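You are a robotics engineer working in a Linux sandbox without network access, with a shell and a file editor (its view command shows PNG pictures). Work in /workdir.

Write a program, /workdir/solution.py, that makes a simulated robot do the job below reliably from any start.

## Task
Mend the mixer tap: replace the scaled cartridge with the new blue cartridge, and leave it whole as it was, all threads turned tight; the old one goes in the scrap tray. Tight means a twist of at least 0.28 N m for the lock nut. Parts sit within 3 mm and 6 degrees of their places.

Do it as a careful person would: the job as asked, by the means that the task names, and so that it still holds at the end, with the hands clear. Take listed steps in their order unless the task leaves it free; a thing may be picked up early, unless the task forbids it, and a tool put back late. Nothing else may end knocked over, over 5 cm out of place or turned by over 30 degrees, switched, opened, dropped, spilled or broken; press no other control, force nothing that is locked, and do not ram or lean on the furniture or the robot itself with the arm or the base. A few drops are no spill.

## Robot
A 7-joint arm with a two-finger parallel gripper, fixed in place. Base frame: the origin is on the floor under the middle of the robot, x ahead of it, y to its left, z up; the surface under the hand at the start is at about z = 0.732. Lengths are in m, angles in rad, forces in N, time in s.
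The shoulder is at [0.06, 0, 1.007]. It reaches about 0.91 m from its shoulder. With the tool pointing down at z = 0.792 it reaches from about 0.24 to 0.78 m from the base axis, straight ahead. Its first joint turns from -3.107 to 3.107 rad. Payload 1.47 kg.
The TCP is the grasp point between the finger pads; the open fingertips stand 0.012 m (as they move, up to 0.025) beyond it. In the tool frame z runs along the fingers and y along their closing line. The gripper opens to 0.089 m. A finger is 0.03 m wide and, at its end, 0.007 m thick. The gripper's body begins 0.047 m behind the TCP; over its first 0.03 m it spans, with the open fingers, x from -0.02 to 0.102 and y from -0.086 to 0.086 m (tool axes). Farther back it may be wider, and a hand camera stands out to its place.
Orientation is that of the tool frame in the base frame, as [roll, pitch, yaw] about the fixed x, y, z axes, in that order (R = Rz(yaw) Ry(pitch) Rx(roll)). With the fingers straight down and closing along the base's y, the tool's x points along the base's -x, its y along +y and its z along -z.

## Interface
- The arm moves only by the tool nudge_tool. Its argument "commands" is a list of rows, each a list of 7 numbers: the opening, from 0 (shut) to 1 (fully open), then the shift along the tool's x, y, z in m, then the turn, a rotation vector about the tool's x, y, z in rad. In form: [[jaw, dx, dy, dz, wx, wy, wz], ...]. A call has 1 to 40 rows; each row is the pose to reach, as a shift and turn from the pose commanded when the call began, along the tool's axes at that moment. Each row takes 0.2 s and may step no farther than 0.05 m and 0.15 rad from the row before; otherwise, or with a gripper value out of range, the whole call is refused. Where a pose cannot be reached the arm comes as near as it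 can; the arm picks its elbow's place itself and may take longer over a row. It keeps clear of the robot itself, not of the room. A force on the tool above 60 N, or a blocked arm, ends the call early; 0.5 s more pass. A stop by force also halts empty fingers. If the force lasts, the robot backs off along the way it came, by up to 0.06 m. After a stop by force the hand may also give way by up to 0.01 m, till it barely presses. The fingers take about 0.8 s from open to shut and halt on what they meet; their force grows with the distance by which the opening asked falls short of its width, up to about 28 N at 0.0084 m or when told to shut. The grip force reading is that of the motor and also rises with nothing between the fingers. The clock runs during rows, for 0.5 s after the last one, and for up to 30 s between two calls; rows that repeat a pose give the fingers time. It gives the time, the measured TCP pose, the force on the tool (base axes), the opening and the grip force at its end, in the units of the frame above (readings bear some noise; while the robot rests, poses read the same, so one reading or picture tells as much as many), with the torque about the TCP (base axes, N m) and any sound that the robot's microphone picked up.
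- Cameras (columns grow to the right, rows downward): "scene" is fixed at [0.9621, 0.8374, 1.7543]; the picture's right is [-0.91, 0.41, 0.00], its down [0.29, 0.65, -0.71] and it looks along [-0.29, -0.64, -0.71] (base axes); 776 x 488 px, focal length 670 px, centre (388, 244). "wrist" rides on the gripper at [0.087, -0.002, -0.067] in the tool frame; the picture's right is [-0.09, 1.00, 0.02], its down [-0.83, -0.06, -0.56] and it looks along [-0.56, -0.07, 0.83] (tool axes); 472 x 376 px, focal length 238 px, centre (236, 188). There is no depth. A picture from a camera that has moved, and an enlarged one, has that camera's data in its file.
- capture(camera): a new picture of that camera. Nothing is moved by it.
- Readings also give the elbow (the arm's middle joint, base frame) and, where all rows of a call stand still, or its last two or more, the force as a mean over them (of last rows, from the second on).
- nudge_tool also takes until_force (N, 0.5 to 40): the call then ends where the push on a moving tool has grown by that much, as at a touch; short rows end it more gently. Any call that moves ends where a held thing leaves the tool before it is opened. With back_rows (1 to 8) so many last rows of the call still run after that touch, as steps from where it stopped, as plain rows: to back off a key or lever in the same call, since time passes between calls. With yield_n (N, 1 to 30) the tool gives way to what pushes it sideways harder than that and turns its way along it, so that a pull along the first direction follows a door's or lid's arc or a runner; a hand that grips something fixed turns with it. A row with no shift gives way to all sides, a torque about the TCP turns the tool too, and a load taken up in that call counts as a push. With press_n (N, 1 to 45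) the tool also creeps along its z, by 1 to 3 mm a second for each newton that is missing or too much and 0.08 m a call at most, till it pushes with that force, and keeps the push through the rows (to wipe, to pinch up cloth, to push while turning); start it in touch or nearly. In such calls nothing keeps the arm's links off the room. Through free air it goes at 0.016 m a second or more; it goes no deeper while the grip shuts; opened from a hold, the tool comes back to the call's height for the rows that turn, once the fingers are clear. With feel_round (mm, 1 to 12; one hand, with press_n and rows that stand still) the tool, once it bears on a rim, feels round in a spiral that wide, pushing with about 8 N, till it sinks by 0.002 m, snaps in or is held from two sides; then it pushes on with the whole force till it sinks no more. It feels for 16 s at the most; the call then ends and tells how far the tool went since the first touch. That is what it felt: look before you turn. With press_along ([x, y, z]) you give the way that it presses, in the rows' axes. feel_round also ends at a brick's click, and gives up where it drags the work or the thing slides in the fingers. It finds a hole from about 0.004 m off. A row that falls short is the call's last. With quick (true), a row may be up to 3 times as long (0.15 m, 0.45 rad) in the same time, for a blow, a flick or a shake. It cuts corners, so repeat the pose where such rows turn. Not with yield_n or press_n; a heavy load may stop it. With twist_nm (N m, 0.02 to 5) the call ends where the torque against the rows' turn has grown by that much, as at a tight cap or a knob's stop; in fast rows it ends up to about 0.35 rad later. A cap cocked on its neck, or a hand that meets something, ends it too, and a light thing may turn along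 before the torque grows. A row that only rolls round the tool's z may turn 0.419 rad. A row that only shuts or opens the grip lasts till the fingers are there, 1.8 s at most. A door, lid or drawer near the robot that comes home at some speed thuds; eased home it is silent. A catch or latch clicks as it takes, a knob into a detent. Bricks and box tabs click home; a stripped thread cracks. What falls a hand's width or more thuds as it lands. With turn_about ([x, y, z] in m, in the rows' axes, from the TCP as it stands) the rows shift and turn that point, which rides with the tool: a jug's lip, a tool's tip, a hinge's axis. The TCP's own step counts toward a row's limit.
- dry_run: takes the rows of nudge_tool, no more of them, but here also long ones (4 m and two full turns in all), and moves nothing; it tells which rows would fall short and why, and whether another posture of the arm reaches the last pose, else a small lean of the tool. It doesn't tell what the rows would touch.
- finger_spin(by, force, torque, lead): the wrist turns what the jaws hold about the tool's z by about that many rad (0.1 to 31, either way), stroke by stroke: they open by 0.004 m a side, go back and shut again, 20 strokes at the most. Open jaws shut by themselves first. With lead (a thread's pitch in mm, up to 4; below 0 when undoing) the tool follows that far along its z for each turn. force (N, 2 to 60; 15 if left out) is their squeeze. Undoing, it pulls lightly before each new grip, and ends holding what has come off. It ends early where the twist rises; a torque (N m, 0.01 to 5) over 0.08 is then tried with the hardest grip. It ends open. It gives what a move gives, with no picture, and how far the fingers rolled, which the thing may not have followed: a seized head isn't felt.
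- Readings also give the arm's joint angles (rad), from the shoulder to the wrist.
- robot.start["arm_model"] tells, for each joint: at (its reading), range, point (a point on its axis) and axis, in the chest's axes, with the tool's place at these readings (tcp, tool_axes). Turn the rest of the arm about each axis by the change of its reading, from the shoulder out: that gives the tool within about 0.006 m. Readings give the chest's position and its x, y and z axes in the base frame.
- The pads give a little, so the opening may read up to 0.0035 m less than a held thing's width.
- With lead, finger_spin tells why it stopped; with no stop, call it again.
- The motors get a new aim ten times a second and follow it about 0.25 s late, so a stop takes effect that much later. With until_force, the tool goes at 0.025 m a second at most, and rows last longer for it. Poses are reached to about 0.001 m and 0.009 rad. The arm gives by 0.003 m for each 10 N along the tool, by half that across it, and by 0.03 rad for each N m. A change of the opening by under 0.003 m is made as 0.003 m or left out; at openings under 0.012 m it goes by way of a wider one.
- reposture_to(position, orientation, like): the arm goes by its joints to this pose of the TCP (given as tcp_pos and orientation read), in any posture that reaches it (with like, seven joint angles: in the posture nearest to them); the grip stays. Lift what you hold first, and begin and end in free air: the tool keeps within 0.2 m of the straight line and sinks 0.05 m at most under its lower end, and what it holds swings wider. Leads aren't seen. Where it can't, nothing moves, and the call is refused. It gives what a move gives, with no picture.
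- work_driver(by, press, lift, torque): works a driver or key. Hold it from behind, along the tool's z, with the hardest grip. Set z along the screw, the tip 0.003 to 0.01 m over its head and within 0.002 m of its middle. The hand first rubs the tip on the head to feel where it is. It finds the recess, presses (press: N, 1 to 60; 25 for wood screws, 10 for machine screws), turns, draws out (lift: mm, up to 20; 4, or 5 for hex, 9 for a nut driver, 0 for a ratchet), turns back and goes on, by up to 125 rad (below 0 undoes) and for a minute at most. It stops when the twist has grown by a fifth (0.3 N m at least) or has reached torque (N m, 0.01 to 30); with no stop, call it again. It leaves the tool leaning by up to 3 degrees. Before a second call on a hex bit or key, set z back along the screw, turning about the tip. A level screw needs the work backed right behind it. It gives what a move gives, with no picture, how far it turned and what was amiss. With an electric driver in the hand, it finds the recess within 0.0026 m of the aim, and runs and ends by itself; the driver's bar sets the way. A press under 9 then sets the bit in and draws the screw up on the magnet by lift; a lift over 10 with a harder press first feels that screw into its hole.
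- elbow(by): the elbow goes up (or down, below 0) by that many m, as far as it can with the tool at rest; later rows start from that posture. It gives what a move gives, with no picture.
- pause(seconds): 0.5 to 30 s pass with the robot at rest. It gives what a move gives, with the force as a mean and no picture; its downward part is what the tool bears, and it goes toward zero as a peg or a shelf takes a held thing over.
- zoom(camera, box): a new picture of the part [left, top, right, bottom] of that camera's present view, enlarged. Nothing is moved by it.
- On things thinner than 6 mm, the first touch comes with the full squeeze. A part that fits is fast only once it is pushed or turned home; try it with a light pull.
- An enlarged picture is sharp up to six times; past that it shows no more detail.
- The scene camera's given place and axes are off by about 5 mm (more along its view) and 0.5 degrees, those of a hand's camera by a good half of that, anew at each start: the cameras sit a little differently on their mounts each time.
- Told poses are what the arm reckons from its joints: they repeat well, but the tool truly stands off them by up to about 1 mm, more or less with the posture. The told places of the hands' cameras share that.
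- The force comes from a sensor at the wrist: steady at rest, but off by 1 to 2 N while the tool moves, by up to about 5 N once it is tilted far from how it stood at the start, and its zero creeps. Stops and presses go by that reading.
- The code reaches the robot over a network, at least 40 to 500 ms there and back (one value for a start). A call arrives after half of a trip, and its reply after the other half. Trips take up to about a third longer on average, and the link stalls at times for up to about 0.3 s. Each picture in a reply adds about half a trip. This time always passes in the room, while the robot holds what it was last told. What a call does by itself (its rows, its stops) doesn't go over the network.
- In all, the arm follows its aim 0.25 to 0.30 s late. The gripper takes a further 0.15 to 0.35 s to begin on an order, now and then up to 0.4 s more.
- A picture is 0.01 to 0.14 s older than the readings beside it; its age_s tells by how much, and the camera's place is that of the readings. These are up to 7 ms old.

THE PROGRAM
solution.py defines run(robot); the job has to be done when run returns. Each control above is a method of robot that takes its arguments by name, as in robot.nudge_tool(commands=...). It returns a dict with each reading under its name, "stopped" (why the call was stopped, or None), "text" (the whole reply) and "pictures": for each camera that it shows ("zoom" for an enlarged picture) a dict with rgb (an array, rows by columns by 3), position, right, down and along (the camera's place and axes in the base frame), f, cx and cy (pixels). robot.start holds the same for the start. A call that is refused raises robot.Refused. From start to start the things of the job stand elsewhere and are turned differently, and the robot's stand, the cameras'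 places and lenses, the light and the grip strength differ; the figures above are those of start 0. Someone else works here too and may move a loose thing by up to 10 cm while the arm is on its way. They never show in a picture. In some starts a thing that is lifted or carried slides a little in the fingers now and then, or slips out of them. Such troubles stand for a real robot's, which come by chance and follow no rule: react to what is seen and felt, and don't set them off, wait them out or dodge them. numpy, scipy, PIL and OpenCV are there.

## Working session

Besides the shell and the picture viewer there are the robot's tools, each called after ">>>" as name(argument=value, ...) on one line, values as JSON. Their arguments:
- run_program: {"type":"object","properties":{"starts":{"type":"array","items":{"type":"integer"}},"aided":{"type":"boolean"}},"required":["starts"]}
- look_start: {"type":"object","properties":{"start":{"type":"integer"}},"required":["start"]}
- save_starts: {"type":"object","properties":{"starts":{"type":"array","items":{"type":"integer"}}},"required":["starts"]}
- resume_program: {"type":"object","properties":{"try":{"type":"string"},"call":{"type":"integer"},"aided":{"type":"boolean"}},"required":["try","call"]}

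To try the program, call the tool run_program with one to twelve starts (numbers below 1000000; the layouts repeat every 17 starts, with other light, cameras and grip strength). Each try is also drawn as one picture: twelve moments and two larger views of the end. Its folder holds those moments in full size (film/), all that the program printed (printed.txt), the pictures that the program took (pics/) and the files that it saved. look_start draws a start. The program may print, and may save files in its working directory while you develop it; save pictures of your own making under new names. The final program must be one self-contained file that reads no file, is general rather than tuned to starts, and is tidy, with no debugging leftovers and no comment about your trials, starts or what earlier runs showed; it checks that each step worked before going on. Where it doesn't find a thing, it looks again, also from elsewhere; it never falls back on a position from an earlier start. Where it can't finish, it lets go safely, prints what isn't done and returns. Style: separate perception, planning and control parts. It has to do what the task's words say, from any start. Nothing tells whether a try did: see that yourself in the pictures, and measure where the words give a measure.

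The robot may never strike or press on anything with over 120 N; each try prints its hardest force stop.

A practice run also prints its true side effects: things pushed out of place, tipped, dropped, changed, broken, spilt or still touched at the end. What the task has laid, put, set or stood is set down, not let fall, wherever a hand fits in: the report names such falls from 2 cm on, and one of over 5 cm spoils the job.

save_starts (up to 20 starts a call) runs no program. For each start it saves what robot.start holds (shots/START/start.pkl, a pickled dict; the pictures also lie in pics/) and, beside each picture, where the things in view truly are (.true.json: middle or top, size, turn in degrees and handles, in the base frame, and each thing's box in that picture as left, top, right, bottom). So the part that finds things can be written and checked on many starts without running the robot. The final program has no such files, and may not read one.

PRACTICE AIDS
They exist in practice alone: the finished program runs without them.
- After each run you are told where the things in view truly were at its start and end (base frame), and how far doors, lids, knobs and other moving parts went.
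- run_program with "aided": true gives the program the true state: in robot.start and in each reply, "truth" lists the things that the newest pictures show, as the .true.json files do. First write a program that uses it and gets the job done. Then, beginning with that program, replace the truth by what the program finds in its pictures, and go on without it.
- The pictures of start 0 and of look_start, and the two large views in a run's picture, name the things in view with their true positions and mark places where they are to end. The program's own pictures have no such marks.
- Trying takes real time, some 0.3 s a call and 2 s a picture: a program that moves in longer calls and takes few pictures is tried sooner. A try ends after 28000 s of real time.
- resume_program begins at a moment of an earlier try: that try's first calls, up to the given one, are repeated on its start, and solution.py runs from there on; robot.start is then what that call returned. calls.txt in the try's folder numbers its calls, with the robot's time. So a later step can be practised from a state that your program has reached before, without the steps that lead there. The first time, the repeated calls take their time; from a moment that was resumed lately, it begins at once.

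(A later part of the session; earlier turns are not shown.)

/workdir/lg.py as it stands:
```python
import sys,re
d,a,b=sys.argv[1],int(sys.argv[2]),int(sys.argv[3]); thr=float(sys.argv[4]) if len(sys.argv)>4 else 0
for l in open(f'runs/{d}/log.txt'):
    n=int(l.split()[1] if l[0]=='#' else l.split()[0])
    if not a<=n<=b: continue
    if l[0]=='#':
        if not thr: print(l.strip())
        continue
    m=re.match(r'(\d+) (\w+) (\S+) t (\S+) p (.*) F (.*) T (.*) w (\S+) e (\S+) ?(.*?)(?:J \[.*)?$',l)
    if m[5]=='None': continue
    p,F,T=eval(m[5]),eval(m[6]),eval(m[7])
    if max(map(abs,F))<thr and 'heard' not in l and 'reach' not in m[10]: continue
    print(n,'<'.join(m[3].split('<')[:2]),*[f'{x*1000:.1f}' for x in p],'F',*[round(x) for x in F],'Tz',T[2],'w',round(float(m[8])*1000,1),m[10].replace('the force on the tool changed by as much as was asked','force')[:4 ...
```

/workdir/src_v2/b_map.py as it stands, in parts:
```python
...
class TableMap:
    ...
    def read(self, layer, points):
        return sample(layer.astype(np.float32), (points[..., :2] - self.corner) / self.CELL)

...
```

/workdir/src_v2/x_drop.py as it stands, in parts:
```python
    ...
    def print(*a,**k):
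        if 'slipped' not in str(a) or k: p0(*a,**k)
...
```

```bash
cd /workdir && cat src/b_map.py src/b_fit.py src/b_find.py; cat src/x_dev.py src/x_drop.py src/x_p.py; cat mk.sh mkres.py build.sh
```

```text
def lever_dots(hub, yaw, gap):
    across = heading(yaw - math.pi / 2) * gap / 2
    return np.array([hub + across, hub - across])


def calibrate(sightings, guess, hub_z=None):
    """Fit hub (3), handle yaw, dot gap and the hand camera's mount error (6) to the dots seen."""
    def residuals(x):
        terms = [x[5:8] / 0.004, x[8:] / 0.006, [] if hub_z is None else [(x[2] - hub_z) / 5e-5]]
        for view, pixels in sightings:
            miss = view.correct(x[5:]).project(lever_dots(x[:3], x[3], x[4])) - pixels
            terms.append(miss.ravel() * view.depth(x[:3]) / view.f / 2e-4)
        return np.concatenate(terms)

    return optimize.least_squares(residuals, guess, x_scale=0.001, loss="soft_l1").x


def red_mask(rgb):
    red, green, blue = np.moveaxis(np.asarray(rgb, np.float32), -1, 0)
    return (red > 1.6 * green + 10) & (green - blue < 0.33 * (red - blue))


def blue_mask(rgb):
    red, green, blue = np.moveaxis(np.asarray(rgb, np.float32), -1, 0)
    return (blue > 1.7 * red + 12) & (blue > 1.15 * green + 5)


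def coloured_things(view, mask, z, least_area):
    """Middles, at height z, of the patches of a mask; the largest comes first."""
    labels, count = ndimage.label(ndimage.binary_opening(mask))
    found = []
    for index in range(1, count + 1):
        rows, cols = np.nonzero(labels == index)
        if len(rows) < 12:
            continue
        outline = view.on_level(cv2.convexHull(np.c_[cols, rows].astype(np.float32))[:, 0], z)
        moments = cv2.moments((1000 * outline[:, :2]).astype(np.float32))
        if least_area < moments["m00"] * 1e-6 < 12 * least_area:
            middle = np.array([moments["m10"], moments["m01"]]) / moments["m00"] / 1000
            found.append((moments["m00"], at_height(middle, z)))
    return [middle for _, middle in sorted(found, key=lambda item: -item[0])]


def ground_masks(view, board):
    """Which pixels have the colour of the board, and which that of the table round it."""
    rgb = blur(view.rgb, 1.0)
    chroma, brightness = log_chroma(rgb), rgb.mean(-1)
    pixels = np.moveaxis(np.indices(brightness.shape)[::-1], 0, -1)
    local = np.abs(board.inverse().apply(view.on_level(pixels, board.position[2])))
    beyond = np.maximum(local[..., 0] - 0.28, local[..., 1] - 0.14)
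    warmth = chroma[..., 1] - chroma[..., 0]
    on_board = (beyond < -0.03) & (brightness > 60) & (chroma[..., 0] > 0)
    on_table = (beyond > 0.03) & (beyond < 0.2) & (brightness > 60) & (warmth > 0.25)
    masks = []
    for region, spread in ((on_board, (0.14, 0.13)), (on_table, (0.17, 0.24))):
        if region.sum() < 200:
            masks.append(np.zeros(brightness.shape, bool))
            continue
        typical = np.median(chroma[region], 0)
        masks.append((np.linalg.norm((chroma - typical) / spread, axis=-1) < 1)
                     & (brightness > 0.45 * np.median(brightness[region])))
    green, wood = masks
    greenness = np.median(chroma[green][:, 0]) if green.any() else 0
    warmness = np.median(warmth[wood]) if wood.any() else 0
    return green & (chroma[..., 0] > 0.4 * greenness), wood & (warmth > 0.55 * warmness)


class TableMap:
    """A grid that tells where bare board and bare table were seen."""
    CELL, HALF = 0.004, 150

    def __init__(self, views, board):
        self.board_z = board.position[2]
        self.corner = board.position[:2] - self.CELL * self.HALF
        steps = self.CELL * np.arange(2 * self.HALF + 1)
        self.cells = self.corner + np.stack(np.meshgrid(steps, steps), -1)
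        layers = np.zeros((2,) + self.cells.shape[:2], bool)
        for view in views:
            for layer, mask, drop in zip(layers, ground_masks(view, board), (0, BOARD_THICKNESS)):
                level = np.full(layer.shape + (1,), self.board_z - drop)
                pixels = view.project(np.concatenate([self.cells, level], -1))
                layer |= view.holds(pixels) & (sample(mask.astype(np.float32), pixels) > 0.5)
        self.board = largest_patch(ndimage.binary_opening(layers[0], iterations=2))
        self.table = ndimage.binary_opening(layers[1] & ~self.board, iterations=2)
        self.bare = largest_patch(ndimage.binary_closing(self.board | self.table, iterations=2))
        self.on_board = np.zeros(self.board.shape, np.uint8)
        if self.board.any():
            box = cv2.boxPoints(cv2.minAreaRect(np.argwhere(self.board)[:, ::-1].copy()))
            cv2.fillConvexPoly(self.on_board, np.int32(np.round(box)), 1)

    def read(self, layer, points):
        return sample(layer.astype(np.float32), (points[..., :2] - self.corner) / self.CELL)

    def support(self, point):
        """The height of the ground at a point."""
        return self.board_z - BOARD_THICKNESS * float(self.read(self.on_board, point) < 0.5)

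    def distance_from(self, mask):
        """Signed distance from the cells of a mask."""
        return self.CELL * (ndimage.distance_transform_edt(~mask)
                            - ndimage.distance_transform_edt(mask))

    def near_line(self, start, end, reach):
        along = end[:2] - start[:2]
        share = np.clip((self.cells - start[:2]) @ along / (along @ along + 1e-12), 0, 1)
        return np.linalg.norm(self.cells - start[:2] - share[..., None] * along, axis=-1) < reach


def largest_patch(mask):
    labels, count = ndimage.label(mask)
    return labels == 1 + np.argmax(np.bincount(labels.ravel())[1:]) if count else mask



class Edges:
    """How far each pixel of a view lies from the nearest edge of each direction."""
    DIRECTIONS = 12

    def __init__(self, view, all_round=False):
        self.view, self.all_round = view, all_round
        smooth = blur(view.rgb, 1.0)
        gain = 20 / np.sqrt(blur(view.rgb.max(-1), 4.0) + 10)
        du, dv = (cv2.Sobel(smooth, -1, *order) for order in ((1, 0), (0, 1)))
        strongest = np.argmax(du ** 2 + dv ** 2, -1)[..., None]
        du, dv = (np.take_along_axis(d, strongest, -1)[..., 0] * gain for d in (du, dv))
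        edge = cv2.Canny(np.int16(du), np.int16(dv), 25, 50, L2gradient=True) > 0
        direction = np.arctan2(du, -dv) * self.DIRECTIONS / math.pi
        self.distance = np.vstack([
            cv2.distanceTransform(np.uint8(~edge | (abs(wrap(direction - k, self.DIRECTIONS)) > 1.1)),
                                  cv2.DIST_L2, 5) for k in range(self.DIRECTIONS)])

    def agreement(self, points, tangents, tolerance):
        """The share of the points that an edge runs along, within tolerance (m).

        With all_round, every direction has to be met, so that a straight edge counts for little.
        """
        view = self.view
        local, along = (points - view.position) @ view.axes, tangents @ view.axes
        depth = np.maximum(local[..., 2:], 0.01)
        flat = local[..., :2] / depth
        pixels = view.centre + view.f * flat
        run = along[..., :2] - flat * along[..., 2:]
        layer = np.rint(np.arctan2(run[..., 1], run[..., 0]) * self.DIRECTIONS / math.pi) % self.DIRECTIONS
        inside = view.holds(pixels)
        pixels[..., 1] += len(view.rgb) * layer
        reach = 1.0 + (tolerance * view.f / depth[..., 0]) ** 2
        met = inside / (1 + sample(self.distance, pixels) ** 2 / reach) ** 2
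        if not self.all_round:
            return met.mean(-1)
        quarter = np.int8(layer) * 4 // self.DIRECTIONS
        return np.prod([np.average(met, -1, (quarter == k) + 0.02) for k in range(4)], 0) ** 0.25


def circle(r, h, count, lobe=0.0):
    """Points and tangents of a level ring, with twelve lobes of a relative depth."""
    angle = (np.arange(count) + 0.5) * math.tau / count
    ring = r * (1 + lobe * np.cos(12 * angle)) * np.exp(1j * angle)
    run = 1j * ring - 12 * r * lobe * np.sin(12 * angle) * np.exp(1j * angle)
    return np.c_[ring.real, ring.imag, np.full(count, h)], np.c_[run.real, run.imag, np.zeros(count)]


def line(start, run, count):
    """Points and tangents of a straight edge."""
    return start + (np.arange(count)[:, None] + 0.5) / max(count, 1) * run, np.tile(run, (count, 1))


class Shape:
    """One or more turned parts on a common axis, each given as (profile, height of its foot)."""
    SPACING, CELL, LOBE_DEPTH = 1.5, 0.1, 0.024

    def __init__(self, stack, scale):
        self.size = scale / 1000
        self.profiles = [np.add(profile, [0, foot / self.size, 0, 0]) for profile, foot in stack]
        section = np.zeros((1750, 300), np.uint8)
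        for profile in self.profiles:
            cv2.fillPoly(section, [np.int32(np.rint(profile[:, :2] / self.CELL + [0, 10]))], 1)
        self.section = cv2.erode(section, np.ones((5, 5), np.uint8))

    def contours(self, profile, eye):
        """The creases and silhouettes of one profile that face a place, in mm."""
        sides = np.roll(profile[:, :2], -1, 0) - profile[:, :2]
        normals = unit(np.c_[sides[:, 1], -sides[:, 0]])
        eye_r, eye_angle = math.hypot(*eye[:2]) + 1e-6, math.atan2(eye[1], eye[0])
        for k, (r, h, is_edge, has_lobes) in enumerate(profile):
            if r == 0:
                continue
            count = max(24, int(math.tau * r / self.SPACING))
            points, tangents = circle(r, h, count, has_lobes * self.LOBE_DEPTH)
            to_eye = np.c_[unit(points[:, :2]) @ eye[:2] - r, np.full(count, eye[2] - h)]
            before, after = to_eye @ normals[k - 1] > 0, to_eye @ normals[k] > 0
            shown = before | after if is_edge else before != after
            yield points[shown], tangents[shown]
            if normals[k, 0] < 0.5:
                continue
            graze = (r - normals[k, 1] * (eye[2] - h) / normals[k, 0]) / eye_r
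            count = int(sides[k, 1] * eye_r / math.hypot(eye_r, eye[2] - h) / self.SPACING)
            for side in (-1, 1) if abs(graze) < 1 else ():
                out = heading(eye_angle + side * math.acos(graze))
                yield line(r * out + h * UP, sides[k, 0] * out + sides[k, 1] * UP, count)

    def outline(self, eye):
        """Points and tangents of the edges that show from a place, all in the shape's frame."""
        eye = eye / self.size
        pieces = [piece for profile in self.profiles for piece in self.contours(profile, eye)]
        points, tangents = (np.vstack(column) for column in zip(*pieces))
        rays = points[:, None] + np.geomspace(0.6, 100, 70)[:, None] * unit(eye - points)[:, None]
        cells = np.stack([np.hypot(rays[..., 0], rays[..., 1]), rays[..., 2]], -1) / self.CELL
        shown = ~sample(self.section, cells + [0, 10]).any(1)
        return points[shown] * self.size, tangents[shown]


class Strip:
    """Two straight edges side by side."""

    def __init__(self, start, run, half_width, scale):
        sides = [line(np.add(start, [0, y, 0]), run, 50) for y in (-half_width, half_width)]
        self.edges = [scale * np.vstack(column) for column in zip(*sides)]

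    def outline(self, _eye):
        return self.edges


def moved_poses(pose, pivot, twists):
    """Positions and axes after shifts and turns (rows of six, base axes) about a pivot."""
    swings = turn(twists[:, 3:])
    return pivot + twists[:, :3] + swings @ (pose.position - pivot), swings @ pose.axes


def agreement(edges, shape, pose, positions, axes, tolerance, most=400):
    """How well the shape's outline lies on edges, for poses near the given one."""
    total = 0
    for seen in edges:
        points, tangents = shape.outline(pose.inverse().apply(seen.view.position))
        stride = 1 + len(points) // most
        flip = axes.transpose(0, 2, 1)
        total += seen.agreement(points[::stride] @ flip + positions[:, None],
                                tangents[::stride] @ flip, tolerance)
    return total / len(edges)


def fit_pose(edges, shape, guess, freedoms, pivot=None):
    """The best pose round a guess, and its agreement.

    Each freedom is a shift and a turn (base axes) of the size that the guess may be off by.
    A cloud of trial poses is drawn together again and again on the best of them.
    """
    pivot = guess.position if pivot is None else pivot
    freedoms, random = np.array(freedoms, float), np.random.default_rng(0)
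    middle, spread, pose = np.zeros(len(freedoms)), np.eye(len(freedoms)), guess
    for count in [250 * len(freedoms)] * 3 + [60 * len(freedoms)] * 9:
        trials = random.multivariate_normal(middle, spread, count)
        twists = trials @ freedoms
        tolerance = 0.25 * np.linalg.norm(twists.std(0) * [1, 1, 1, 0.02, 0.02, 0.002])
        scores = agreement(edges, shape, pose, *moved_poses(guess, pivot, twists), tolerance,
                           120 if tolerance > 3e-4 else 400)
        best = trials[np.argsort(-scores)[:count // 10]]
        middle, spread = best.mean(0), 0.9 * np.cov(best.T) + 0.15 * spread
        pose = Pose(*(a[0] for a in moved_poses(guess, pivot, middle[None] @ freedoms)))
    return pose, agreement(edges, shape, pose, pose.position[None], pose.axes[None], 3e-4)[0]


def shifts(*vectors):
    return [np.r_[vector, 0, 0, 0] for vector in vectors]


def turns(*vectors):
    return [np.r_[0, 0, 0, vector] for vector in vectors]


def likely_places(edges, shape, guess, reach, count):
    """The poses that agree best with a picture among those shifted level from a guess."""
    steps = np.arange(-reach, reach, 0.0022)
    offsets = np.stack(np.meshgrid(steps, steps, 0.0), -1).reshape(-1, 3)
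    scores = agreement([edges], shape, guess, guess.position + offsets, guess.axes[None], 0.0013, 90)
    highest = ndimage.maximum_filter(scores.reshape(len(steps), -1), 9).ravel()
    peaks = np.argsort(-scores * (scores >= highest))[:count]
    return [(guess.shifted(offsets[k]), scores[k]) for k in peaks]


def attitudes(part):
    """Ways in which a part may have come to rest: upright, tipped, on its side, upside down."""
    tilts = [(0.0, 1), (0.5, 6), (math.pi - 1.0 if part.handle else math.pi / 2, 16)]
    if part.profile is not CARTRIDGE_PROFILE:
        tilts += [(math.pi - 0.5, 6), (math.pi, 1)]
    return [turn(tilt * heading(math.tau * k / count)) for tilt, count in tilts for k in range(count)]


class Finder:
    """Finds the tap and its parts in hand pictures, by their outlines and colours."""

    def __init__(self, bench):
        self.bench = bench
        self.shapes = {part: Shape([(part.profile, 0.0)], bench.scale) for part in bench.parts}

    def turned_by_dots(self, view, pose):
        """The lever's pose turned as its dots tell, or None if they don't show."""
        hub = pose.apply(self.bench.lever.height * UP)
        dots = find_dots(view, hub, 0.005, self.bench.scale)
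        if dots is None:
            return None
        rays = view.on_level(dots, hub[2]) - view.position
        red, blue = rays * ((hub - view.position) @ pose.axes[:, 2] / (rays @ pose.axes[:, 2:]))
        across = (red - blue) @ pose.axes
        return pose * Pose.upright(np.zeros(3), math.atan2(across[1], across[0]) + math.pi / 2)

    def turned_by_handle(self, edges, pose):
< truncated lines 309-353 >
...tion)) + turns(*0.015 * LEVEL)
        pose, score = self.fit([Edges(view)], part, guess, freedoms)
        return pose if score > 0.26 else None

    def candidates(self, view, part, centre, reach):
        """Rough poses at which a part may lie within reach of a point, the likeliest first."""
        bench, edges, shape = self.bench, Edges(view, all_round=True), self.shapes[part]
        ground = at_height(centre, bench.tap.position[2] - BOARD_THICKNESS / 2)
        guesses = [Pose.upright(at_height(centre, bench.level(top)[2]))
                   for top in (-BOARD_THICKNESS / 2, PLATE_TOP, SPOUT_TOP, RIM + 0.01)]
        for axes in attitudes(part)[1:]:
            rise = abs(axes[2, 2]) * part.height / 2 + math.hypot(*axes[:2, 2]) * part.radius
            guesses.append(Pose(ground + rise * UP - axes[:, 2] * part.height / 2, axes))
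        rough = [found for guess in guesses for found in likely_places(edges, shape, guess, reach, 3)]
        rough[3:] = sorted(rough[3:], key=lambda found: -found[1] - 0.08 * (found[0].tilt < 0.1))
        rough = self.distinct(view, part, rough, 3)[:16]
        if apart(centre, bench.tap.position) < reach:
            rough += [(Pose.upright(bench.tap.position + foot * UP), 0.0)
                      for foot in (part.seat + 0.004, part.entry - 0.007)]
        fits = [self.fit([edges], part, pose, shifts(*0.0015 * LEVEL) + turns(*0.12 * np.eye(3))
                         + shifts(0.008 * unit(view.position - pose.position))) for pose, _ in rough]
        fits = sorted((found for found in fits if found[1] > 0.25), key=lambda found: -found[1])
        return [pose for pose, _ in self.distinct(view, part, fits, 1)]

    @staticmethod
    def distinct(view, part, finds, most):
        """Thin out (pose, score) finds to so many for each place in the picture."""
        kept, rays = [], np.zeros((0, 3))
        for pose, score in finds:
            ray = unit(part.middle(pose) - view.position)
            if (np.linalg.norm(rays - ray, axis=1) < 0.05).sum() < most:
                kept.append((pose, score))
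                rays = np.vstack([rays, ray])
        return kept

    def any_way_up(self, views, part, guess):
        """A part's pose from pictures taken from two sides, or None if it isn't there."""
        edges, middle = [Edges(view, all_round=True) for view in views], part.middle(guess)
        freedoms = shifts(*0.003 * LEVEL, 0.007 * UP) + turns(*0.12 * guess.axes.T[:2])
        best = self.fit(edges, part, guess, freedoms)
        middle = part.middle(best[0]) if best[1] > 0.25 else middle
        for axes in attitudes(part) if best[1] < 0.5 else [best[0].axes, best[0].axes * [1, -1, -1]]:
            start = Pose(middle - axes[:, 2] * part.height / 2, axes)
            freedoms = shifts(*0.002 * LEVEL, 0.005 * UP) + turns(*0.12 * axes.T[:2])
            best = max(best, self.fit(edges, part, start, freedoms), key=lambda found: found[1])
        partly_hidden = apart(middle, self.bench.tap.position) < 0.12
        pose, score = best
        if score < (0.3 if partly_hidden else 0.36):
            return None
        return self.turned_by_handle(edges, pose) if part.handle and pose.tilt > UPTURNED else pose

    def tray(self, view):
        """The middle of the tray's floor, or None."""
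        places = coloured_things(view, red_mask(view.rgb), self.bench.tray[2] + 0.014, TRAY_AREA)
        return at_height(places[0], self.bench.ground.support(places[0]) + TRAY_FLOOR) if places else None

    def tap(self, view, reach):
        """The tap's pose within reach of where it was, or None."""
        bench, edges = self.bench, Edges(view)
        stack = [(BODY_PROFILE, 0.0)] + [(part.profile, part.seat) for part in bench.stack()]
        shape = Shape(stack, bench.scale)
        freedoms = shifts(*0.0012 * LEVEL) + turns(0.2 * UP) * (bench.stack()[:1] == [bench.nut])
        guesses = [bench.tap] + [pose for pose, _ in likely_places(edges, shape, bench.tap, reach, 2)]
        axis, score = max((fit_pose([edges], shape, guess, freedoms) for guess in guesses),
                          key=lambda found: found[1])
        if score < 0.3:
            return None
        pose = Pose(axis.position, bench.tap.axes)
        freedoms = shifts(0.001 * pose.axes[:, 1]) + turns(0.04 * UP)
        plate, score = max((fit_pose([edges], Strip(*PLATE_EDGES, bench.scale),
                                     Pose.upright(pose.position, pose.yaw + angle), freedoms)
                            for angle in (0, -0.1, 0.1, -0.2, 0.2)), key=lambda found: found[1])
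        return Pose(pose.position, plate.axes) if score > 0.41 else pose


import pickle, traceback, sys, copy
np.set_printoptions(precision=4,suppress=True,linewidth=200)
NAMES={'lever':'tap lever','dome':'cover dome','nut':'lock nut','old cartridge':'scaled cartridge','new cartridge':'blue cartridge'}
class Spy:
    def __init__(s,robot):
        s.r=robot; s.start=robot.start; s.Refused=robot.Refused; s.truth={}; s.log=open('log.txt','w'); s.n=0; s.rec=[]; s.states=[]; s.job=None
    def __getattr__(s,name):
        def call(**kw):
            rep=getattr(s.r,name)(**kw); s.n+=1
            for t in rep.get('truth') or []: s.truth.setdefault(t['name'],{}).update(t,n=s.n)
            f=sys._getframe(1); st=[]
            while f and f.f_code.co_name!='<module>':
                if f.f_code.co_name not in('run','follow','move','go','w'): st.append(f.f_code.co_name)
                f=f.f_back
            skip=('t','tcp_pos','orientation','contact_force','wrist_torque','grip_width','gripper_force','joint angles','elbow','chest position','chest axes',"joints allow a turn about the tool's z of",'truth','mean force','stops so far')
            ex=' | '.join(l[:110] for l in rep['text'].split('\n') if l.split(':')[0] not in skip) if name not in('capture','zoom') else ''
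            print(s.n,name[:5],'<'.join(st[:4]),'t',rep.get('t'),'p',rep.get('tcp_pos'),'F',rep.get('contact_force'),'T',rep.get('wrist_torque'),'w',rep.get('grip_width'),'e',(rep.get('elbow') or [0,0,0])[2],ex,'J',rep.get('joint angles'),file=s.log,flush=True)
            return rep
        return call
    def note(s,*a): print('#',s.n,*[x if isinstance(x,str) else np.round(x,4) for x in a],file=s.log,flush=True)
def plain(x):
    if isinstance(x,View): return ('View',dict(x.__dict__,rgb=cv2.imencode('.png',x.rgb)[1]))
    if isinstance(x,Pose): return ('Pose',x.position.copy(),x.axes.copy())
    if isinstance(x,Part): return ('Part',x.name)
    if isinstance(x,list): return [plain(y) for y in x]
    return x
def bench_state(b): return dict(home=plain(Pose.upright(b.tap.position,b.first_yaw)),tap=plain(b.tap),scale=b.scale,tray=b.tray,parts=[(plain(p.pose),p.seated,p.astray,p.turned) for p in b.parts])
def instrument(spy):
    def hook(cls,name,after,before=None):
        f=getattr(cls,name)
        def w(self,*a,**k):
            b=before(self,*a) if before else None
            r=f(self,*a,**k); after(self,r,b,*a); return r
        setattr(cls,name,w)
    sc=[]
    global fit_pose
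    fp=fit_pose
    def fit_pose(*a,**k):
        r=fp(*a,**k); sc.append(r[1]); return r
    def show(p): return 'None' if p is None else '%.1f %.1f %.1f tilt %.1f yaw %.1f'%(*p.position*1000,math.degrees(p.tilt),math.degrees(p.yaw))
    for name in('in_hand','resting','candidates','any_way_up','tap'):
        def after(self,r,b,*a,name=name):
            spy.rec.append(dict(n=spy.n,fn=name,args=[plain(x) for x in a],res=plain(r),bench=b))
            part=next((x for x in a if isinstance(x,Part)),None); t=spy.truth.get(NAMES[part.name]) if part else None; ex=''
            if t and t['n']==spy.n: ex='TRUE %s tilt %s'%(t['centre'],t['tilt'])
            spy.note(name,part.name if part else '',' ; '.join(map(show,r[:3])) if isinstance(r,list) else show(r),'sc',' '.join('%d'%(x*100) for x in (sorted(sc)[::-1][:4] if name!='tap' else (max(sc[:2]),max(sc[2:]+[0])))),ex); sc.clear()
        hook(Finder,name,after,lambda self,*a:bench_state(self.bench))
    hook(Fitter,'feel_top',lambda s,r,b,part,*a:spy.note('TOP',part.name,r*1000))
    hook(Fitter,'enter',lambda s,r,b,*a:spy.note('CONTACT',s.hand.held.name,(s.hand.held_pose.position-s.bench.seat(s.hand.held).position)*1000,math.degrees(s.hand.held_pose.tilt)))
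    hook(Fitter,'tighten_nut',lambda s,r,b:spy.note('TWIST',s.arm.torque[2]))
    hook(Planner,'approach',lambda s,r,b,part,pose,*a:spy.note('approach',part.name,np.degrees([r[0]-azimuth(pose.position),r[1],r[2][2,1]]).round()))
    hook(Planner,'free_spot',lambda s,r,b,part,pose,*a:spy.note('spot',part.name,(s.bench.tap.inverse().apply(r[0])*1000).round(),'r',radius(r[0]),np.degrees([r[1]-azimuth(r[0]),pose.tilt]).round()))
    def mis(s,*a):
        e=sys.exc_info()[1]; spy.note('MISHAP',str(e)); print(spy.n,'mishap:',e,s.hand.held.name if s.hand.held else '')
    def state(s,*a):
        spy.states.append(dict(n=spy.n,bench=bench_state(s.bench),held=plain(s.hand.held),in_hand=plain(s.hand.in_hand),arm={k:copy.deepcopy(v) for k,v in s.arm.__dict__.items() if k not in('robot','reply')},mount=s.scout.eyes.mount_error,mount0=(s.scout.eyes.mount_position,s.scout.eyes.mount_axes),step=spy.step)); spy.note('STATE',spy.step)
    hook(Fitter,'back_out',lambda s,*a:state(s),mis)
    def nxt(s,*a): spy.step+=1; state(s)
    spy.step=-1
    hook(Fitter,'transfer',lambda *a:0,nxt)
def finish(spy,job):
    f=job.fitter
    pickle.dump(dict(rec=spy.rec,states=spy.states,ground=job.scout.bench and job.scout.bench.ground.__dict__,plan=f and (f.planner.from_unknown,f.planner.from_board),pics=spy.start['pictures']),open('rec.pkl','wb'))
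def run(robot):
    spy=Spy(robot); instrument(spy); job=Job(spy)
    try: job.run()
    except Exception: print(traceback.format_exc()[-700:])
    finally: finish(spy,job)

DROP_P=0.85
def inject(spy,job):
    rng=np.random.default_rng(int(abs(spy.start['pictures']['scene']['rgb'].sum()))%100000+SEED)
    S=dict(left=None,n=0,step=None)
    run0=Arm.run; grip0=Hand.grip
    def grip(self,part):
        grip0(self,part)
        if sys._getframe(1).f_code.co_name!='take': return
        if S['step']!=spy.step: S['step']=spy.step; S['n']=0
        S['n']+=1
        S['left']=rng.uniform(0.02,0.40) if S['n']<=NDROP and rng.random()<DROP_P else None
    Hand.grip=grip
    def run(self,poses,**stops):
        names=[]; f=sys._getframe(1)
        while f: names.append(f.f_code.co_name); f=f.f_back
        if self.gripping and S['left'] is not None and not stops and not {'slide','relax','screw','waggle'}&set(names):
            here=self.aim
            for k,(p,_) in enumerate(poses):
                S['left']-=np.linalg.norm(p-here); here=p
                if S['left']<0:
                    S['left']=None; part=job.scout.hand.held; poses=poses[:k+2]; w=(self.opening+0.012)/0.089
                    rows=[[self.jaw if i<k-1 else w,*(self.aim_axes.T@(p-self.aim)),*Rotation.from_matrix(self.aim_axes.T@a).as_rotvec()] for i,(p,a) in enumerate(poses+poses[-1:]*3)]
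                    self.reply=self.robot.nudge_tool(commands=np.array(rows[:40]).tolist())
                    self.aim,self.aim_axes=poses[-1]
                    spy.capture(camera='scene'); spy.capture(camera='wrist'); t=spy.truth.get(NAMES[part.name]); T=job.scout.bench.tap.inverse()
                    spy.note('DROP',part.name,(T.apply(job.scout.hand.held_pose.position)*1000).round(),'->',(T.apply(t['centre'])*1000).round() if t and t['n']>=spy.n-1 else 'unseen','tilt',str(t and t['tilt']))
                    return run0(self,[(self.aim+0.03*UP,self.aim_axes)]*3)
        return run0(self,poses,**stops)
    Arm.run=run
SEED,NDROP=0,2
def run(robot):
    spy=Spy(robot); instrument(spy); job=Job(spy); inject(spy,job)
    global print
    p0=print
    def print(*a,**k):
        if 'slipped' not in str(a) or k: p0(*a,**k)
    try: job.run()
    except Exception: print(traceback.format_exc()[-700:])
    finally: finish(spy,job)

def prelude(job,spy):
    f=job.fitter; part=next(p for p in f.bench.parts if p.astray)
    f.transfer(part,lambda:(f.hold_well(0.14),f.park()))
    job.scout.track_tap()
    raise KeyError
python3 mkres.py "$@" >/dev/null; cat src/x_p.py >> solution.py
# usage: mkres.py RUN[:step|@n][:nsteps] ...  -> solution.py that resumes (chooses the state by tcp position)
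import sys,pickle,zlib,base64,subprocess
subprocess.run(['./build.sh','x_dev.py'])
out=[]
for a in sys.argv[1:]:
    d,s,k=(a.split(':')+['9'])[:3]
    R=pickle.load(open(f'runs/{d}/rec.pkl','rb'))
    st=next(x for x in R['states'] if (x['n']==int(s[1:]) if s[0]=='@' else x['step']==int(s)))
    out.append(dict(st=st,ground=R['ground'],plan=R['plan'],k=int(k),shape=R['pics']['wrist']))
    out[-1]['shape']['rgb']=out[-1]['shape']['rgb']*0
    print(d,'call',st['n'])
blob=base64.b64encode(zlib.compress(pickle.dumps(out))).decode()
open('solution.py','a').write('''
BLOB=%r
def run(robot):
    import zlib,base64
    S=min(pickle.loads(zlib.decompress(base64.b64decode(BLOB))),key=lambda s:np.linalg.norm(s['st']['arm']['aim']-robot.start.get('tcp_pos',0)) if 0 else 0) if 0 else None
    rep=robot.pause(seconds=0.5)
    S=min(pickle.loads(zlib.decompress(base64.b64decode(BLOB))),key=lambda s:np.linalg.norm(s['st']['arm']['aim']-rep['tcp_pos']))
    st=S['st']; spy=Spy(robot); spy.start=dict(rep,pictures=dict(wrist=S['shape'],scene=S['shape'])); spy.n=st['n']+1; instrument(spy); spy.step=st['step']-1
    job=Job(spy); job.arm.__dict__.update(st['arm']); sc=job.scout
    sc.eyes.mount_error=st['mount']; sc.eyes.mount_position,sc.eyes.mount_axes=st['mount0']
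    P=lambda x:None if x is None else Pose(x[1],x[2])
    g=TableMap.__new__(TableMap); g.__dict__.update(S['ground']); b=st['bench']
    be=sc.bench=Bench(P(b.get('home',b['tap'])),b['scale'],g); be.tray=b['tray']; be.tap=P(b['tap'])
    for p,(pose,se,a,t) in zip(be.parts,b['parts']): p.pose,p.seated,p.astray,p.turned=P(pose),se,a,t
    sc.hand,sc.finder=Hand(job.arm,be),Finder(be)
    sc.hand.held=st['held'] and next(p for p in be.parts if p.name==st['held'][1]); sc.hand.in_hand=P(st['in_hand'])
    keep=be.new.pose; be.new.pose=keep or be.tap; job.fitter=Fitter(sc); be.new.pose=keep
    job.fitter.planner.from_unknown=S["plan"][0]
    job.get_ready=lambda:0; steps=job.steps(); first=[steps[st['step']:st['step']+S['k']]]
    job.steps=lambda:first.pop() if first else steps
    if S['k']<9:
        tr=job.fitter.transfer; left=[S['k']]
        def transfer(*a):
            tr(*a); left[0]-=1
            if not left[0]: sc.track_tap(); raise Failure('test over')
        job.fitter.transfer=transfer
    try:
        if 'prelude' in globals(): prelude(job,spy)
        job.run()
    except Exception: print(traceback.format_exc()[-700:] if sys.exc_info()[1].args else "prelude over")
    finally: finish(spy,job)
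'''%blob)
#!/bin/bash
cd /workdir/src; cat $(cat order.txt) "$@" > ../solution.py; python3 -m pyflakes ../solution.py 2>/dev/null | head; python3 -m py_compile ../solution.py
```

```bash
cd /workdir && cat > sn.py <<'E'
import glob,re,sys
rows=[]
for f in sorted(glob.glob('runs/0[2-9][0-9]_start*/log.txt')):
    L=open(f).read().split('\n'); step=None; prev=None
    for l in L:
        m=re.match(r'# \d+ STATE (\d+)',l)
        if m: step=int(m[1])
        m=re.search(r'^(\d+) nudge (\S+) .* p \[(.*?)\] F \[(.*?)\]',l)
        if not m: continue
        F=float(m[4].split(',')[2]); p=[float(x) for x in m[3].split(',')]
        if 'snap' in l and 'push_on' in m[2]: rows.append((step,prev,F,f[5:18],m[2][:22]))
        if 'blocked' in l and 'slide' in m[2]: print('BLOCK',f[5:18],m[1],m[2],prev,round(((p[0]-.06)**2+p[1]**2)**.5,3),l[l.index('stopped'):][:100])
        prev=F
for s in(6,7):
    print(s,sorted(round(r[1]) for r in rows if r[0]==s))
E
python3 sn.py; grep -n "^34[0-3] " runs/043_start332/log.txt | cut -c1-330
```

```text
BLOCK 024_start208/ 225 slide<insert_cartridge 50.0 0.56 stopped in row 3: the arm was blocked (hand on something outside); the commanded pose is now the mea
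BLOCK 024_start208/ 253 slide<press_home<insert_cartridge 29.6 0.493 stopped in row 3: the arm was blocked; the commanded pose is now the measured one
BLOCK 024_start211/ 242 slide<insert_cartridge 46.6 0.633 stopped in row 3: the arm was blocked; the commanded pose is now the measured one
BLOCK 024_start211/ 270 slide<press_home<insert_cartridge 39.4 0.63 stopped in row 3: the arm was blocked; the commanded pose is now the measured one
BLOCK 032_start311/ 442 slide<press_home<push_on<transfer 40.6 0.66 stopped in row 1: the arm was blocked (hand on something outside); the commanded pose is now the mea
BLOCK 043_start332/ 343 slide<press_home<insert_cartridge<transfer 42.5 0.62 stopped in row 2: the arm was blocked; the commanded pose is now the measured one J [0.71, 0.529, 0.
6 [2, 4, 6, 8, 8, 9, 10, 11, 11, 11, 12, 14, 16, 16, 17, 17, 18, 20, 20, 22, 22, 23, 23, 26, 27, 30, 30, 32, 32, 33, 35, 40, 44]
7 [0, 0, 0, 4, 4, 5, 5, 5, 7, 8, 8, 11, 12, 14, 15, 20, 22, 22, 28, 28, 29, 30, 33, 33, 33, 34, 35, 35, 36, 38]
400:340 nudge slide<press_home<insert_cartridge<transfer t 535.8 p [0.4246, 0.5005, 0.9156] F [-1.4, -3.3, 36.5] T [0.0, 0.04, 0.01] w 0.0 e 1.232  J [0.714, 0.541, 0.297, 1.485, -0.173, 1.103, 0.103]
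401:341 nudge slide<press_home<insert_cartridge<transfer t 536.9 p [0.4246, 0.5004, 0.9156] F [-1.3, -1.1, 39.7] T [0.04, 0.0, -0.02] w 0.0 e 1.233  J [0.71, 0.536, 0.298, 1.496, -0.171, 1.091, 0.103]
402:342 nudge slide<press_home<insert_cartridge<transfer t 537.9 p [0.4244, 0.5003, 0.9156] F [-0.5, -0.4, 42.5] T [0.05, -0.04, -0.01] w 0.0 e 1.234  J [0.71, 0.531, 0.298, 1.504, -0.173, 1.082, 0.103]
403:343 nudge slide<press_home<insert_cartridge<transfer t 539.5 p [0.4252, 0.5007, 0.9166] F [-1.2, -2.0, 2.6] T [0.01, -0.01, -0.01] w 0.0 e 1.2351 stopped in row 2: the arm was blocked; the commanded pose is now the measured one J [0.71, 0.529, 0.298, 1.504, -0.171, 1.084, 0.103]
```

```bash
cd /workdir && python3 lg.py 032_start311 424 475 | cut -c1-150; echo; python3 lg.py 024_start208 232 254 | cut -c1-150; echo;  python3 lg.py 043_start332 326 336 | cut -c1-150
```

```text
424 close_in<touch 623.9 348.8 924.0 F 0 0 0 Tz 0.01 w 16.3 
425 close_in<touch 622.7 348.5 918.8 F 0 0 0 Tz 0.01 w 16.3 
426 feel<touch 623.0 349.0 911.3 F -1 0 0 Tz 0.01 w 16.3 stopped in row 6: force; the commanded p
427 touch<feel_top 622.7 348.9 922.7 F 0 0 -1 Tz 0.01 w 16.3 
# 427 TOP dome 1.9076
428 press_home<push_on 623.0 349.0 910.9 F -1 0 3 Tz -0.01 w 16.3 
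429 slide<press_home 623.4 349.1 911.0 F -1 0 3 Tz 0.01 w 16.7 
430 slide<press_home 623.3 349.2 911.0 F 0 0 7 Tz 0.01 w 16.3 
431 slide<press_home 623.4 349.3 910.9 F -2 -1 10 Tz 0.0 w 16.7 
432 slide<press_home 622.3 349.0 910.5 F -2 -1 14 Tz 0.01 w 16.7 
433 slide<press_home 621.6 348.3 910.4 F -4 -2 17 Tz 0.0 w 17.3 
434 slide<press_home 620.8 348.1 910.0 F -4 -1 19 Tz 0.01 w 18.0 
435 slide<press_home 620.5 347.9 909.9 F -2 -1 23 Tz 0.01 w 18.4 
436 slide<press_home 620.3 347.9 909.8 F -2 -2 26 Tz 0.01 w 18.7 
437 slide<press_home 620.1 347.7 909.8 F -2 -1 29 Tz 0.01 w 19.0 
438 slide<press_home 620.0 347.6 909.7 F -2 -1 31 Tz 0.01 w 19.7 
439 slide<press_home 619.6 347.4 909.5 F -2 -1 35 Tz 0.01 w 20.1 
440 slide<press_home 619.7 347.6 909.5 F -3 -2 37 Tz 0.01 w 20.1 
441 slide<press_home 619.4 347.5 909.3 F -2 -2 41 Tz 0.01 w 20.4 
442 slide<press_home 620.5 348.0 910.6 F 1 0 3 Tz 0.02 w 17.3 stopped in row 1: the arm was blocked (h
443 press_home<push_on 623.0 348.6 915.8 F 0 0 -1 Tz 0.0 w 17.3 
444 set_opening<touch 623.0 348.6 915.9 F 0 0 -1 Tz 0.0 w 17.3 
445 close_in<touch 623.3 349.6 921.2 F 0 0 -1 Tz 0.0 w 17.3 
446 close_in<touch 622.8 348.6 915.2 F -1 0 -1 Tz 0.0 w 17.3 
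447 feel<touch 623.6 348.9 911.7 F 0 0 0 Tz 0.02 w 17.3 stopped in row 4: force; the commanded p
448 touch<feel_top 623.2 347.8 922.8 F -1 0 -1 Tz 0.01 w 17.3 
# 448 TOP dome 2.3076
# 448 MISHAP the dome did not snap home
449 back_out<transfer 623.4 347.9 932.7 F 0 0 0 Tz 0.01 w 17.3 
450 rise<back_out 622.7 348.1 950.6 F -1 0 0 Tz 0.0 w 17.3 
# 450 STATE 6
451 sweep<travel 635.5 298.4 950.7 F 0 0 -1 Tz 0.01 w 17.3 
# 452 tap  624.1 348.4 745.0 tilt 0.0 yaw 103.7 sc 47 55
453 sweep<travel 624.5 348.2 950.0 F 0 0 0 Tz 0.01 w 17.3 
454 set_opening<reach_into_tap 624.0 348.6 949.9 F 0 0 0 Tz 0.01 w 68.3 
455 close_in<reach_into_tap 624.5 348.3 893.3 F -1 0 -1 Tz 0.0 w 68.7 
456 close_in<reach_into_tap 623.5 348.8 888.4 F -1 0 -1 Tz 0.01 w 68.3 
457 set_opening<grip 623.9 348.7 888.8 F 2 2 -1 Tz 0.01 w 51.3 
458 relax<take 624.0 348.8 888.8 F 0 0 1 Tz 0.01 w 51.3 
459 relax<take 624.0 348.8 888.8 F 0 0 0 Tz 0.01 w 51.3 
460 slide<draw_off 624.4 348.9 892.7 F -1 0 -1 Tz 0.0 w 51.3 
# 461 in_hand dome 0.8 -0.3 25.4 tilt 179.4 yaw 0.0 sc 62
462 slide<draw_off 624.4 349.0 896.1 F -1 0 -1 Tz 0.0 w 51.3 
463 slide<draw_off 624.4 348.7 898.4 F -1 0 -1 Tz -0.01 w 51.3 
464 slide<draw_off 624.3 348.8 900.8 F -1 0 -1 Tz 0.01 w 51.3 
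465 slide<draw_off 624.3 348.6 903.3 F 0 0 -1 Tz 0.01 w 51.3 
466 slide<draw_off 624.4 348.5 906.0 F 0 0 -1 Tz 0.0 w 51.3 
467 slide<draw_off 624.3 348.3 908.0 F 0 0 -1 Tz 0.0 w 51.3 
468 slide<draw_off 624.8 348.2 910.5 F -1 0 -1 Tz 0.01 w 51.3 
469 slide<draw_off 624.6 348.3 913.3 F 0 0 -1 Tz -0.01 w 51.3 
470 rise<take 625.1 348.2 950.8 F -1 -1 0 Tz 0.0 w 51.3 
# 471 in_hand dome 0.8 -0.3 25.4 tilt 179.4 yaw -0.0 sc 68
472 sweep<travel 636.5 298.0 950.0 F -1 0 -1 Tz -0.01 w 51.3 
# 473 tap  624.2 349.4 745.0 tilt 0.0 yaw 103.6 sc 52 57
474 sweep<travel 625.4 348.0 951.2 F 0 -1 0 Tz 0.01 w 51.3 
# 475 in_hand dome 0.8 -0.4 25.5 tilt 179.4 yaw 0.0 sc 67

232 sweep<travel 543.7 201.5 941.8 F 0 0 0 Tz -0.01 w 40.0 stops so far: 3, the hardest at 73 N
233 track_tap<insert_cartridge 545.2 201.0 940.8 F 0 0 0 Tz 0.0 w 40.0 
234 set_opening<track_tap 545.1 201.4 940.9 F 1 0 1 Tz -0.02 w 88.8 
# 235 tap [-0.0535 -0.0439  0.    ] -1.0
237 sweep<insert_cartridge 503.5 205.1 941.0 F 0 0 0 Tz 0.0 w 88.8 stops so far: 3, the hardest at 73 N
238 set_opening<touch 505.6 203.3 941.7 F 2 -2 1 Tz -0.06 w 13.6 
239 close_in<touch 508.7 204.0 941.1 F 2 -2 13 Tz -0.05 w 13.6 stops so far: 3, the hardest at 73 N
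240 close_in<touch 507.4 204.7 940.9 F 3 -5 21 Tz -0.06 w 13.6 stops so far: 3, the hardest at 73 N
241 feel_down<touch 508.1 205.2 941.5 F 0 1 1 Tz -0.02 w 13.1 stops so far: 3, the hardest at 73 N | s
242 touch<press_home 506.4 204.9 945.4 F 0 1 -13 Tz 0.02 w 13.1 stops so far: 3, the hardest at 73 N
243 press_home<insert_cartridge 508.7 204.9 949.2 F -4 -2 0 Tz 0.0 w 13.1 stops so far: 3, the hardest at 73 N
244 slide<press_home 508.4 205.8 948.8 F -2 -3 5 Tz -0.01 w 13.1 stops so far: 3, the hardest at 73 N
245 slide<press_home 508.1 206.3 948.5 F -1 -2 10 Tz -0.05 w 13.1 stops so far: 3, the hardest at 73 N
246 slide<press_home 507.5 207.4 946.9 F 1 -2 12 Tz -0.04 w 13.1 stops so far: 3, the hardest at 73 N
247 slide<press_home 507.4 208.0 944.5 F 0 -4 16 Tz -0.03 w 13.1 stops so far: 3, the hardest at 73 N
248 slide<press_home 507.3 209.0 943.8 F 0 -3 20 Tz -0.05 w 13.1 stops so far: 3, the hardest at 73 N
249 slide<press_home 506.8 209.1 940.8 F 2 -3 20 Tz -0.02 w 13.1 stops so far: 3, the hardest at 73 N
250 slide<press_home 506.7 209.7 936.7 F 2 -3 20 Tz -0.04 w 13.1 stops so far: 3, the hardest at 73 N
251 slide<press_home 506.8 210.2 935.8 F 0 -4 25 Tz -0.05 w 13.1 stops so far: 3, the hardest at 73 N
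252 slide<press_home 506.6 210.4 935.7 F 1 -4 30 Tz -0.07 w 13.1 stops so far: 3, the hardest at 73 N
253 slide<press_home 506.2 210.2 936.5 F -2 0 -9 Tz -0.01 w 13.1 stops so far: 4, the hardest at 73 N | s
254 press_home<insert_cartridge 505.2 206.1 940.8 F 0 -1 -12 Tz -0.04 w 13.1 stops so far: 4, the hardest at 73 N

326 close_in<touch 425.9 500.6 926.1 F 0 0 0 Tz -0.01 w 0.0  
327 feel<touch 425.0 501.3 917.3 F 0 -1 0 Tz -0.01 w 0.0 stopped in row 8: force; the commanded p
328 touch<feel_top 425.4 501.3 929.1 F 0 0 0 Tz -0.02 w 0.0  
# 328 TOP new cartridge 1.1663
329 press_home<insert_cartridge 425.2 501.5 917.3 F 0 -2 6 Tz -0.02 w 0.0  
330 slide<press_home 425.1 501.4 917.3 F -1 -2 4 Tz 0.0 w 0.0  
331 slide<press_home 425.0 501.4 917.2 F -1 -2 8 Tz -0.02 w 0.0  
332 slide<press_home 425.0 501.3 917.2 F -2 -1 11 Tz -0.03 w 0.0  
333 slide<press_home 425.0 501.3 917.1 F -2 -3 15 Tz -0.01 w 0.0  
334 slide<press_home 424.9 501.1 917.1 F 0 0 17 Tz 0.0 w 0.0  
335 slide<press_home 424.9 501.1 917.0 F -1 -2 21 Tz 0.02 w 0.0  
336 slide<press_home 425.2 500.8 916.3 F -1 -1 23 Tz 0.0 w 0.0  
```

```bash
cd /workdir && cat > solution.py <<'E'
def run(robot):
    def show(r): print(r['t'],r['tcp_pos'],r['contact_force'],[l for l in r['text'].split('\n') if 'stop' in l or 'heard' in l or 'press' in l or 'push' in l])
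    show(robot.pause(seconds=0.5))
    for k in range(3):
        show(robot.nudge_tool(commands=[[0,0,0,0,0,0,0]]*10,press_n=45))
    show(robot.pause(seconds=0.5))
    for k in range(4):
        show(robot.nudge_tool(commands=[[0,0,0,0.003,0,0,0]]*2))
E
```

```text
(no output)
```

>>> resume_program(try="043_start332", call=340)

```text
start 332: the program ran to its end; ended at 551 s after 9 calls; force stops 0; side effects: tap cartridge is still touched; picture: runs/044_start332/film.png
truly, at the start (base frame, m): blue cartridge middle [0.237, 0.704, 0.782], turned 172.0 degrees; cover dome middle [0.424, 0.499, 0.864], turned -148.0 degrees; tap lever middle [0.406, 0.527, 0.889], turned -148.0 degrees; scrap tray top [0.527, 0.37, 0.746], turned 100.0 degrees; mixer tap leaflet middle [0.243, 0.327, 0.865], turned 139.0 degrees; scrap tray middle [0.527, 0.37, 0.752], turned 100.0 degrees; mixer tap middle [0.407, 0.525, 0.798], turned -148.0 degrees
truly, at the end (base frame, m): blue cartridge middle [0.427, 0.503, 0.852], turned 151.0 degrees; lock nut middle [0.278, 0.529, 0.751], turned -73.0 degrees; cover dome middle [0.4, 0.375, 0.752], turned 115.0 degrees; tap lever middle [0.237, 0.601, 0.754], turned -110.0 degrees; scaled cartridge middle [0.526, 0.371, 0.786], turned 128.0 degrees; scrap tray top [0.527, 0.37, 0.746], turned 100.0 degrees; mixer tap middle [0.41, 0.528, 0.798], turned -147.0 degrees; green work board middle [0.41, 0.547, 0.737], turned 137.0 degrees; scrap tray middle [0.527, 0.37, 0.752], turned 100.0 degrees; mixer tap leaflet middle [0.243, 0.327, 0.865], turned 139.0 degrees
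536.9 [0.4247, 0.5007, 0.9155] [-1.5, -3.2, 36.5] []
539.6 [0.4247, 0.5007, 0.9155] [-3.4, -5.1, 44.4] []
542.3 [0.4248, 0.5008, 0.9154] [-4.0, -6.0, 45.9] []
544.9 [0.4248, 0.501, 0.9155] [-3.4, -5.2, 44.2] []
546.0 [0.4249, 0.501, 0.9154] [-3.3, -5.3, 44.3] []
547.1 [0.4249, 0.5011, 0.9154] [-4.8, -7.3, 48.5] []
548.7 [0.4256, 0.5018, 0.9164] [-2.0, -2.5, 3.7] ['stops so far: 1', 'stopped in row 2: the arm was blocked; the commanded pose is now the measured one']
549.8 [0.4257, 0.5018, 0.9162] [-2.6, -3.6, 8.0] ['stops so far: 1']
550.8 [0.4257, 0.5019, 0.9162] [-3.1, -4.6, 10.7] ['stops so far: 1']
```

```bash
cd /workdir && cat > solution.py <<'E'
def run(robot):
    def show(r): print(r['t'],r['tcp_pos'],r['contact_force'],[l[:70] for l in r['text'].split('\n') if 'stop' in l or 'heard' in l or 'press' in l or 'push' in l])
    show(robot.nudge_tool(commands=[[0,0,0,0.012,0,0,0]]*1))
    show(robot.pause(seconds=0.5))
    show(robot.nudge_tool(commands=[[0,0,0,0.003,0,0,0]]*1))
    show(robot.nudge_tool(commands=[[0,0,0,0.003,0,0,0]]*1))
    print('again')
    show(robot.nudge_tool(commands=[[0,0,0,0,0,0,0]]*20,press_n=45))
    show(robot.nudge_tool(commands=[[0,0,0,0.007,0,0,0]]*1))
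    show(robot.nudge_tool(commands=[[0,0,0,-0.01*k,0,0,0] for k in range(1,3)]))
    show(robot.nudge_tool(commands=[[0,0,0,-0.01*k,0,0,0] for k in range(1,3)]))
    show(robot.nudge_tool(commands=[[0,0,0,-0.01*k,0,0,0] for k in range(1,2)]))
E
```

```text
(no output)
```

>>> resume_program(try="043_start332", call=340)

```text
start 332: the program ran to its end; ended at 549 s after 9 calls; force stops 0; side effects: none; picture: runs/045_start332/film.png
truly, at the start (base frame, m): blue cartridge middle [0.237, 0.704, 0.782], turned 172.0 degrees; cover dome middle [0.424, 0.499, 0.864], turned -148.0 degrees; tap lever middle [0.406, 0.527, 0.889], turned -148.0 degrees; scrap tray top [0.527, 0.37, 0.746], turned 100.0 degrees; mixer tap leaflet middle [0.243, 0.327, 0.865], turned 139.0 degrees; scrap tray middle [0.527, 0.37, 0.752], turned 100.0 degrees; mixer tap middle [0.407, 0.525, 0.798], turned -148.0 degrees
truly, at the end (base frame, m): blue cartridge middle [0.427, 0.504, 0.852], turned 151.0 degrees; lock nut middle [0.278, 0.529, 0.751], turned -73.0 degrees; cover dome middle [0.397, 0.371, 0.751], turned 117.0 degrees; tap lever middle [0.237, 0.601, 0.754], turned -110.0 degrees; scaled cartridge middle [0.526, 0.371, 0.786], turned 128.0 degrees; scrap tray top [0.527, 0.37, 0.746], turned 100.0 degrees; mixer tap middle [0.41, 0.529, 0.798], turned -147.0 degrees; green work board middle [0.411, 0.548, 0.737], turned 137.0 degrees; scrap tray middle [0.527, 0.37, 0.752], turned 100.0 degrees; mixer tap leaflet middle [0.243, 0.327, 0.865], turned 139.0 degrees
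537.1 [0.4254, 0.501, 0.9164] [-1.5, -1.8, 2.1] ['stops so far: 1', 'stopped in row 1: the arm was blocked; the commanded pose is now the m']
538.3 [0.4255, 0.5012, 0.9163] [-2.0, -2.0, 3.9] ['stops so far: 1']
539.1 [0.4255, 0.5012, 0.9162] [-2.7, -3.5, 8.1] ['stops so far: 1']
540.0 [0.4256, 0.5013, 0.9162] [-3.0, -4.6, 10.6] ['stops so far: 1']
again
544.7 [0.4268, 0.5031, 0.9159] [-11.1, -17.3, 43.6] ['stops so far: 1']
545.5 [0.4269, 0.5033, 0.9159] [-14.3, -22.2, 53.1] ['stops so far: 1']
546.6 [0.4271, 0.5035, 0.916] [-5.2, -7.8, 26.8] ['stops so far: 1']
547.7 [0.4255, 0.501, 0.9163] [-0.4, -0.3, 0.9] ['stops so far: 1']
548.7 [0.4247, 0.5012, 0.9265] [-0.3, -0.4, -0.6] ['stops so far: 1']
```

```bash
cd /workdir && cat > solution.py <<'E'
def run(robot):
    def show(r): print(r['t'],r['tcp_pos'],r['contact_force'],[l[:70] for l in r['text'].split('\n') if 'stop' in l or 'heard' in l or 'press' in l or 'push' in l])
    show(robot.nudge_tool(commands=[[0,0,0,0.013,0,0,0]]*1))
    show(robot.pause(seconds=0.5))
    show(robot.nudge_tool(commands=[[0,0,0,0.003,0,0,0]]*1))
    show(robot.nudge_tool(commands=[[0,0,0,0.003,0,0,0]]*1))
E
```

```text
(no output)
```

>>> resume_program(try="043_start331", call=440)

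```text
start 331: the program ran to its end; ended at 631 s after 4 calls; force stops 1, the hardest at 63 N; side effects: tap dome is still touched; picture: runs/046_start331/film.png
truly, at the start (base frame, m): blue cartridge middle [0.442, 0.524, 0.788], turned 47.0 degrees; cover dome middle [0.521, 0.357, 0.871], turned -134.0 degrees; tap lever middle [0.497, 0.38, 0.896], turned -134.0 degrees; scrap tray top [0.619, 0.142, 0.751], turned -33.0 degrees; mixer tap leaflet middle [0.281, 0.274, 0.869], turned 123.0 degrees; mixer tap middle [0.499, 0.378, 0.804], turned -134.0 degrees; green work board middle [0.542, 0.382, 0.742], turned 123.0 degrees
truly, at the end (base frame, m): blue cartridge middle [0.521, 0.357, 0.858], turned 129.0 degrees; cover dome middle [0.521, 0.357, 0.871], turned -135.0 degrees; tap lever middle [0.637, 0.273, 0.76], turned 51.0 degrees; scaled cartridge middle [0.618, 0.142, 0.791], turned 104.0 degrees; scrap tray top [0.619, 0.142, 0.751], turned -33.0 degrees; mixer tap middle [0.499, 0.378, 0.804], turned -134.0 degrees; green work board middle [0.542, 0.382, 0.742], turned 123.0 degrees; mixer tap leaflet middle [0.281, 0.274, 0.869], turned 123.0 degrees; scrap tray middle [0.619, 0.142, 0.758], turned -33.0 degrees
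628.1 [0.5048, 0.3775, 0.9051] [-9.1, -8.7, 56.2] ['heard: snap']
629.2 [0.5049, 0.3776, 0.9052] [-9.4, -8.3, 56.2] []
630.1 [0.5053, 0.3777, 0.9055] [-3.0, -1.9, 3.5] ['stops so far: 1, the hardest at 63 N', 'stopped in row 1: the force on the tool passed its limit at 63 N (the ']
630.9 [0.5056, 0.3779, 0.9055] [-4.4, -4.0, 7.7] ['stops so far: 1, the hardest at 63 N']
```

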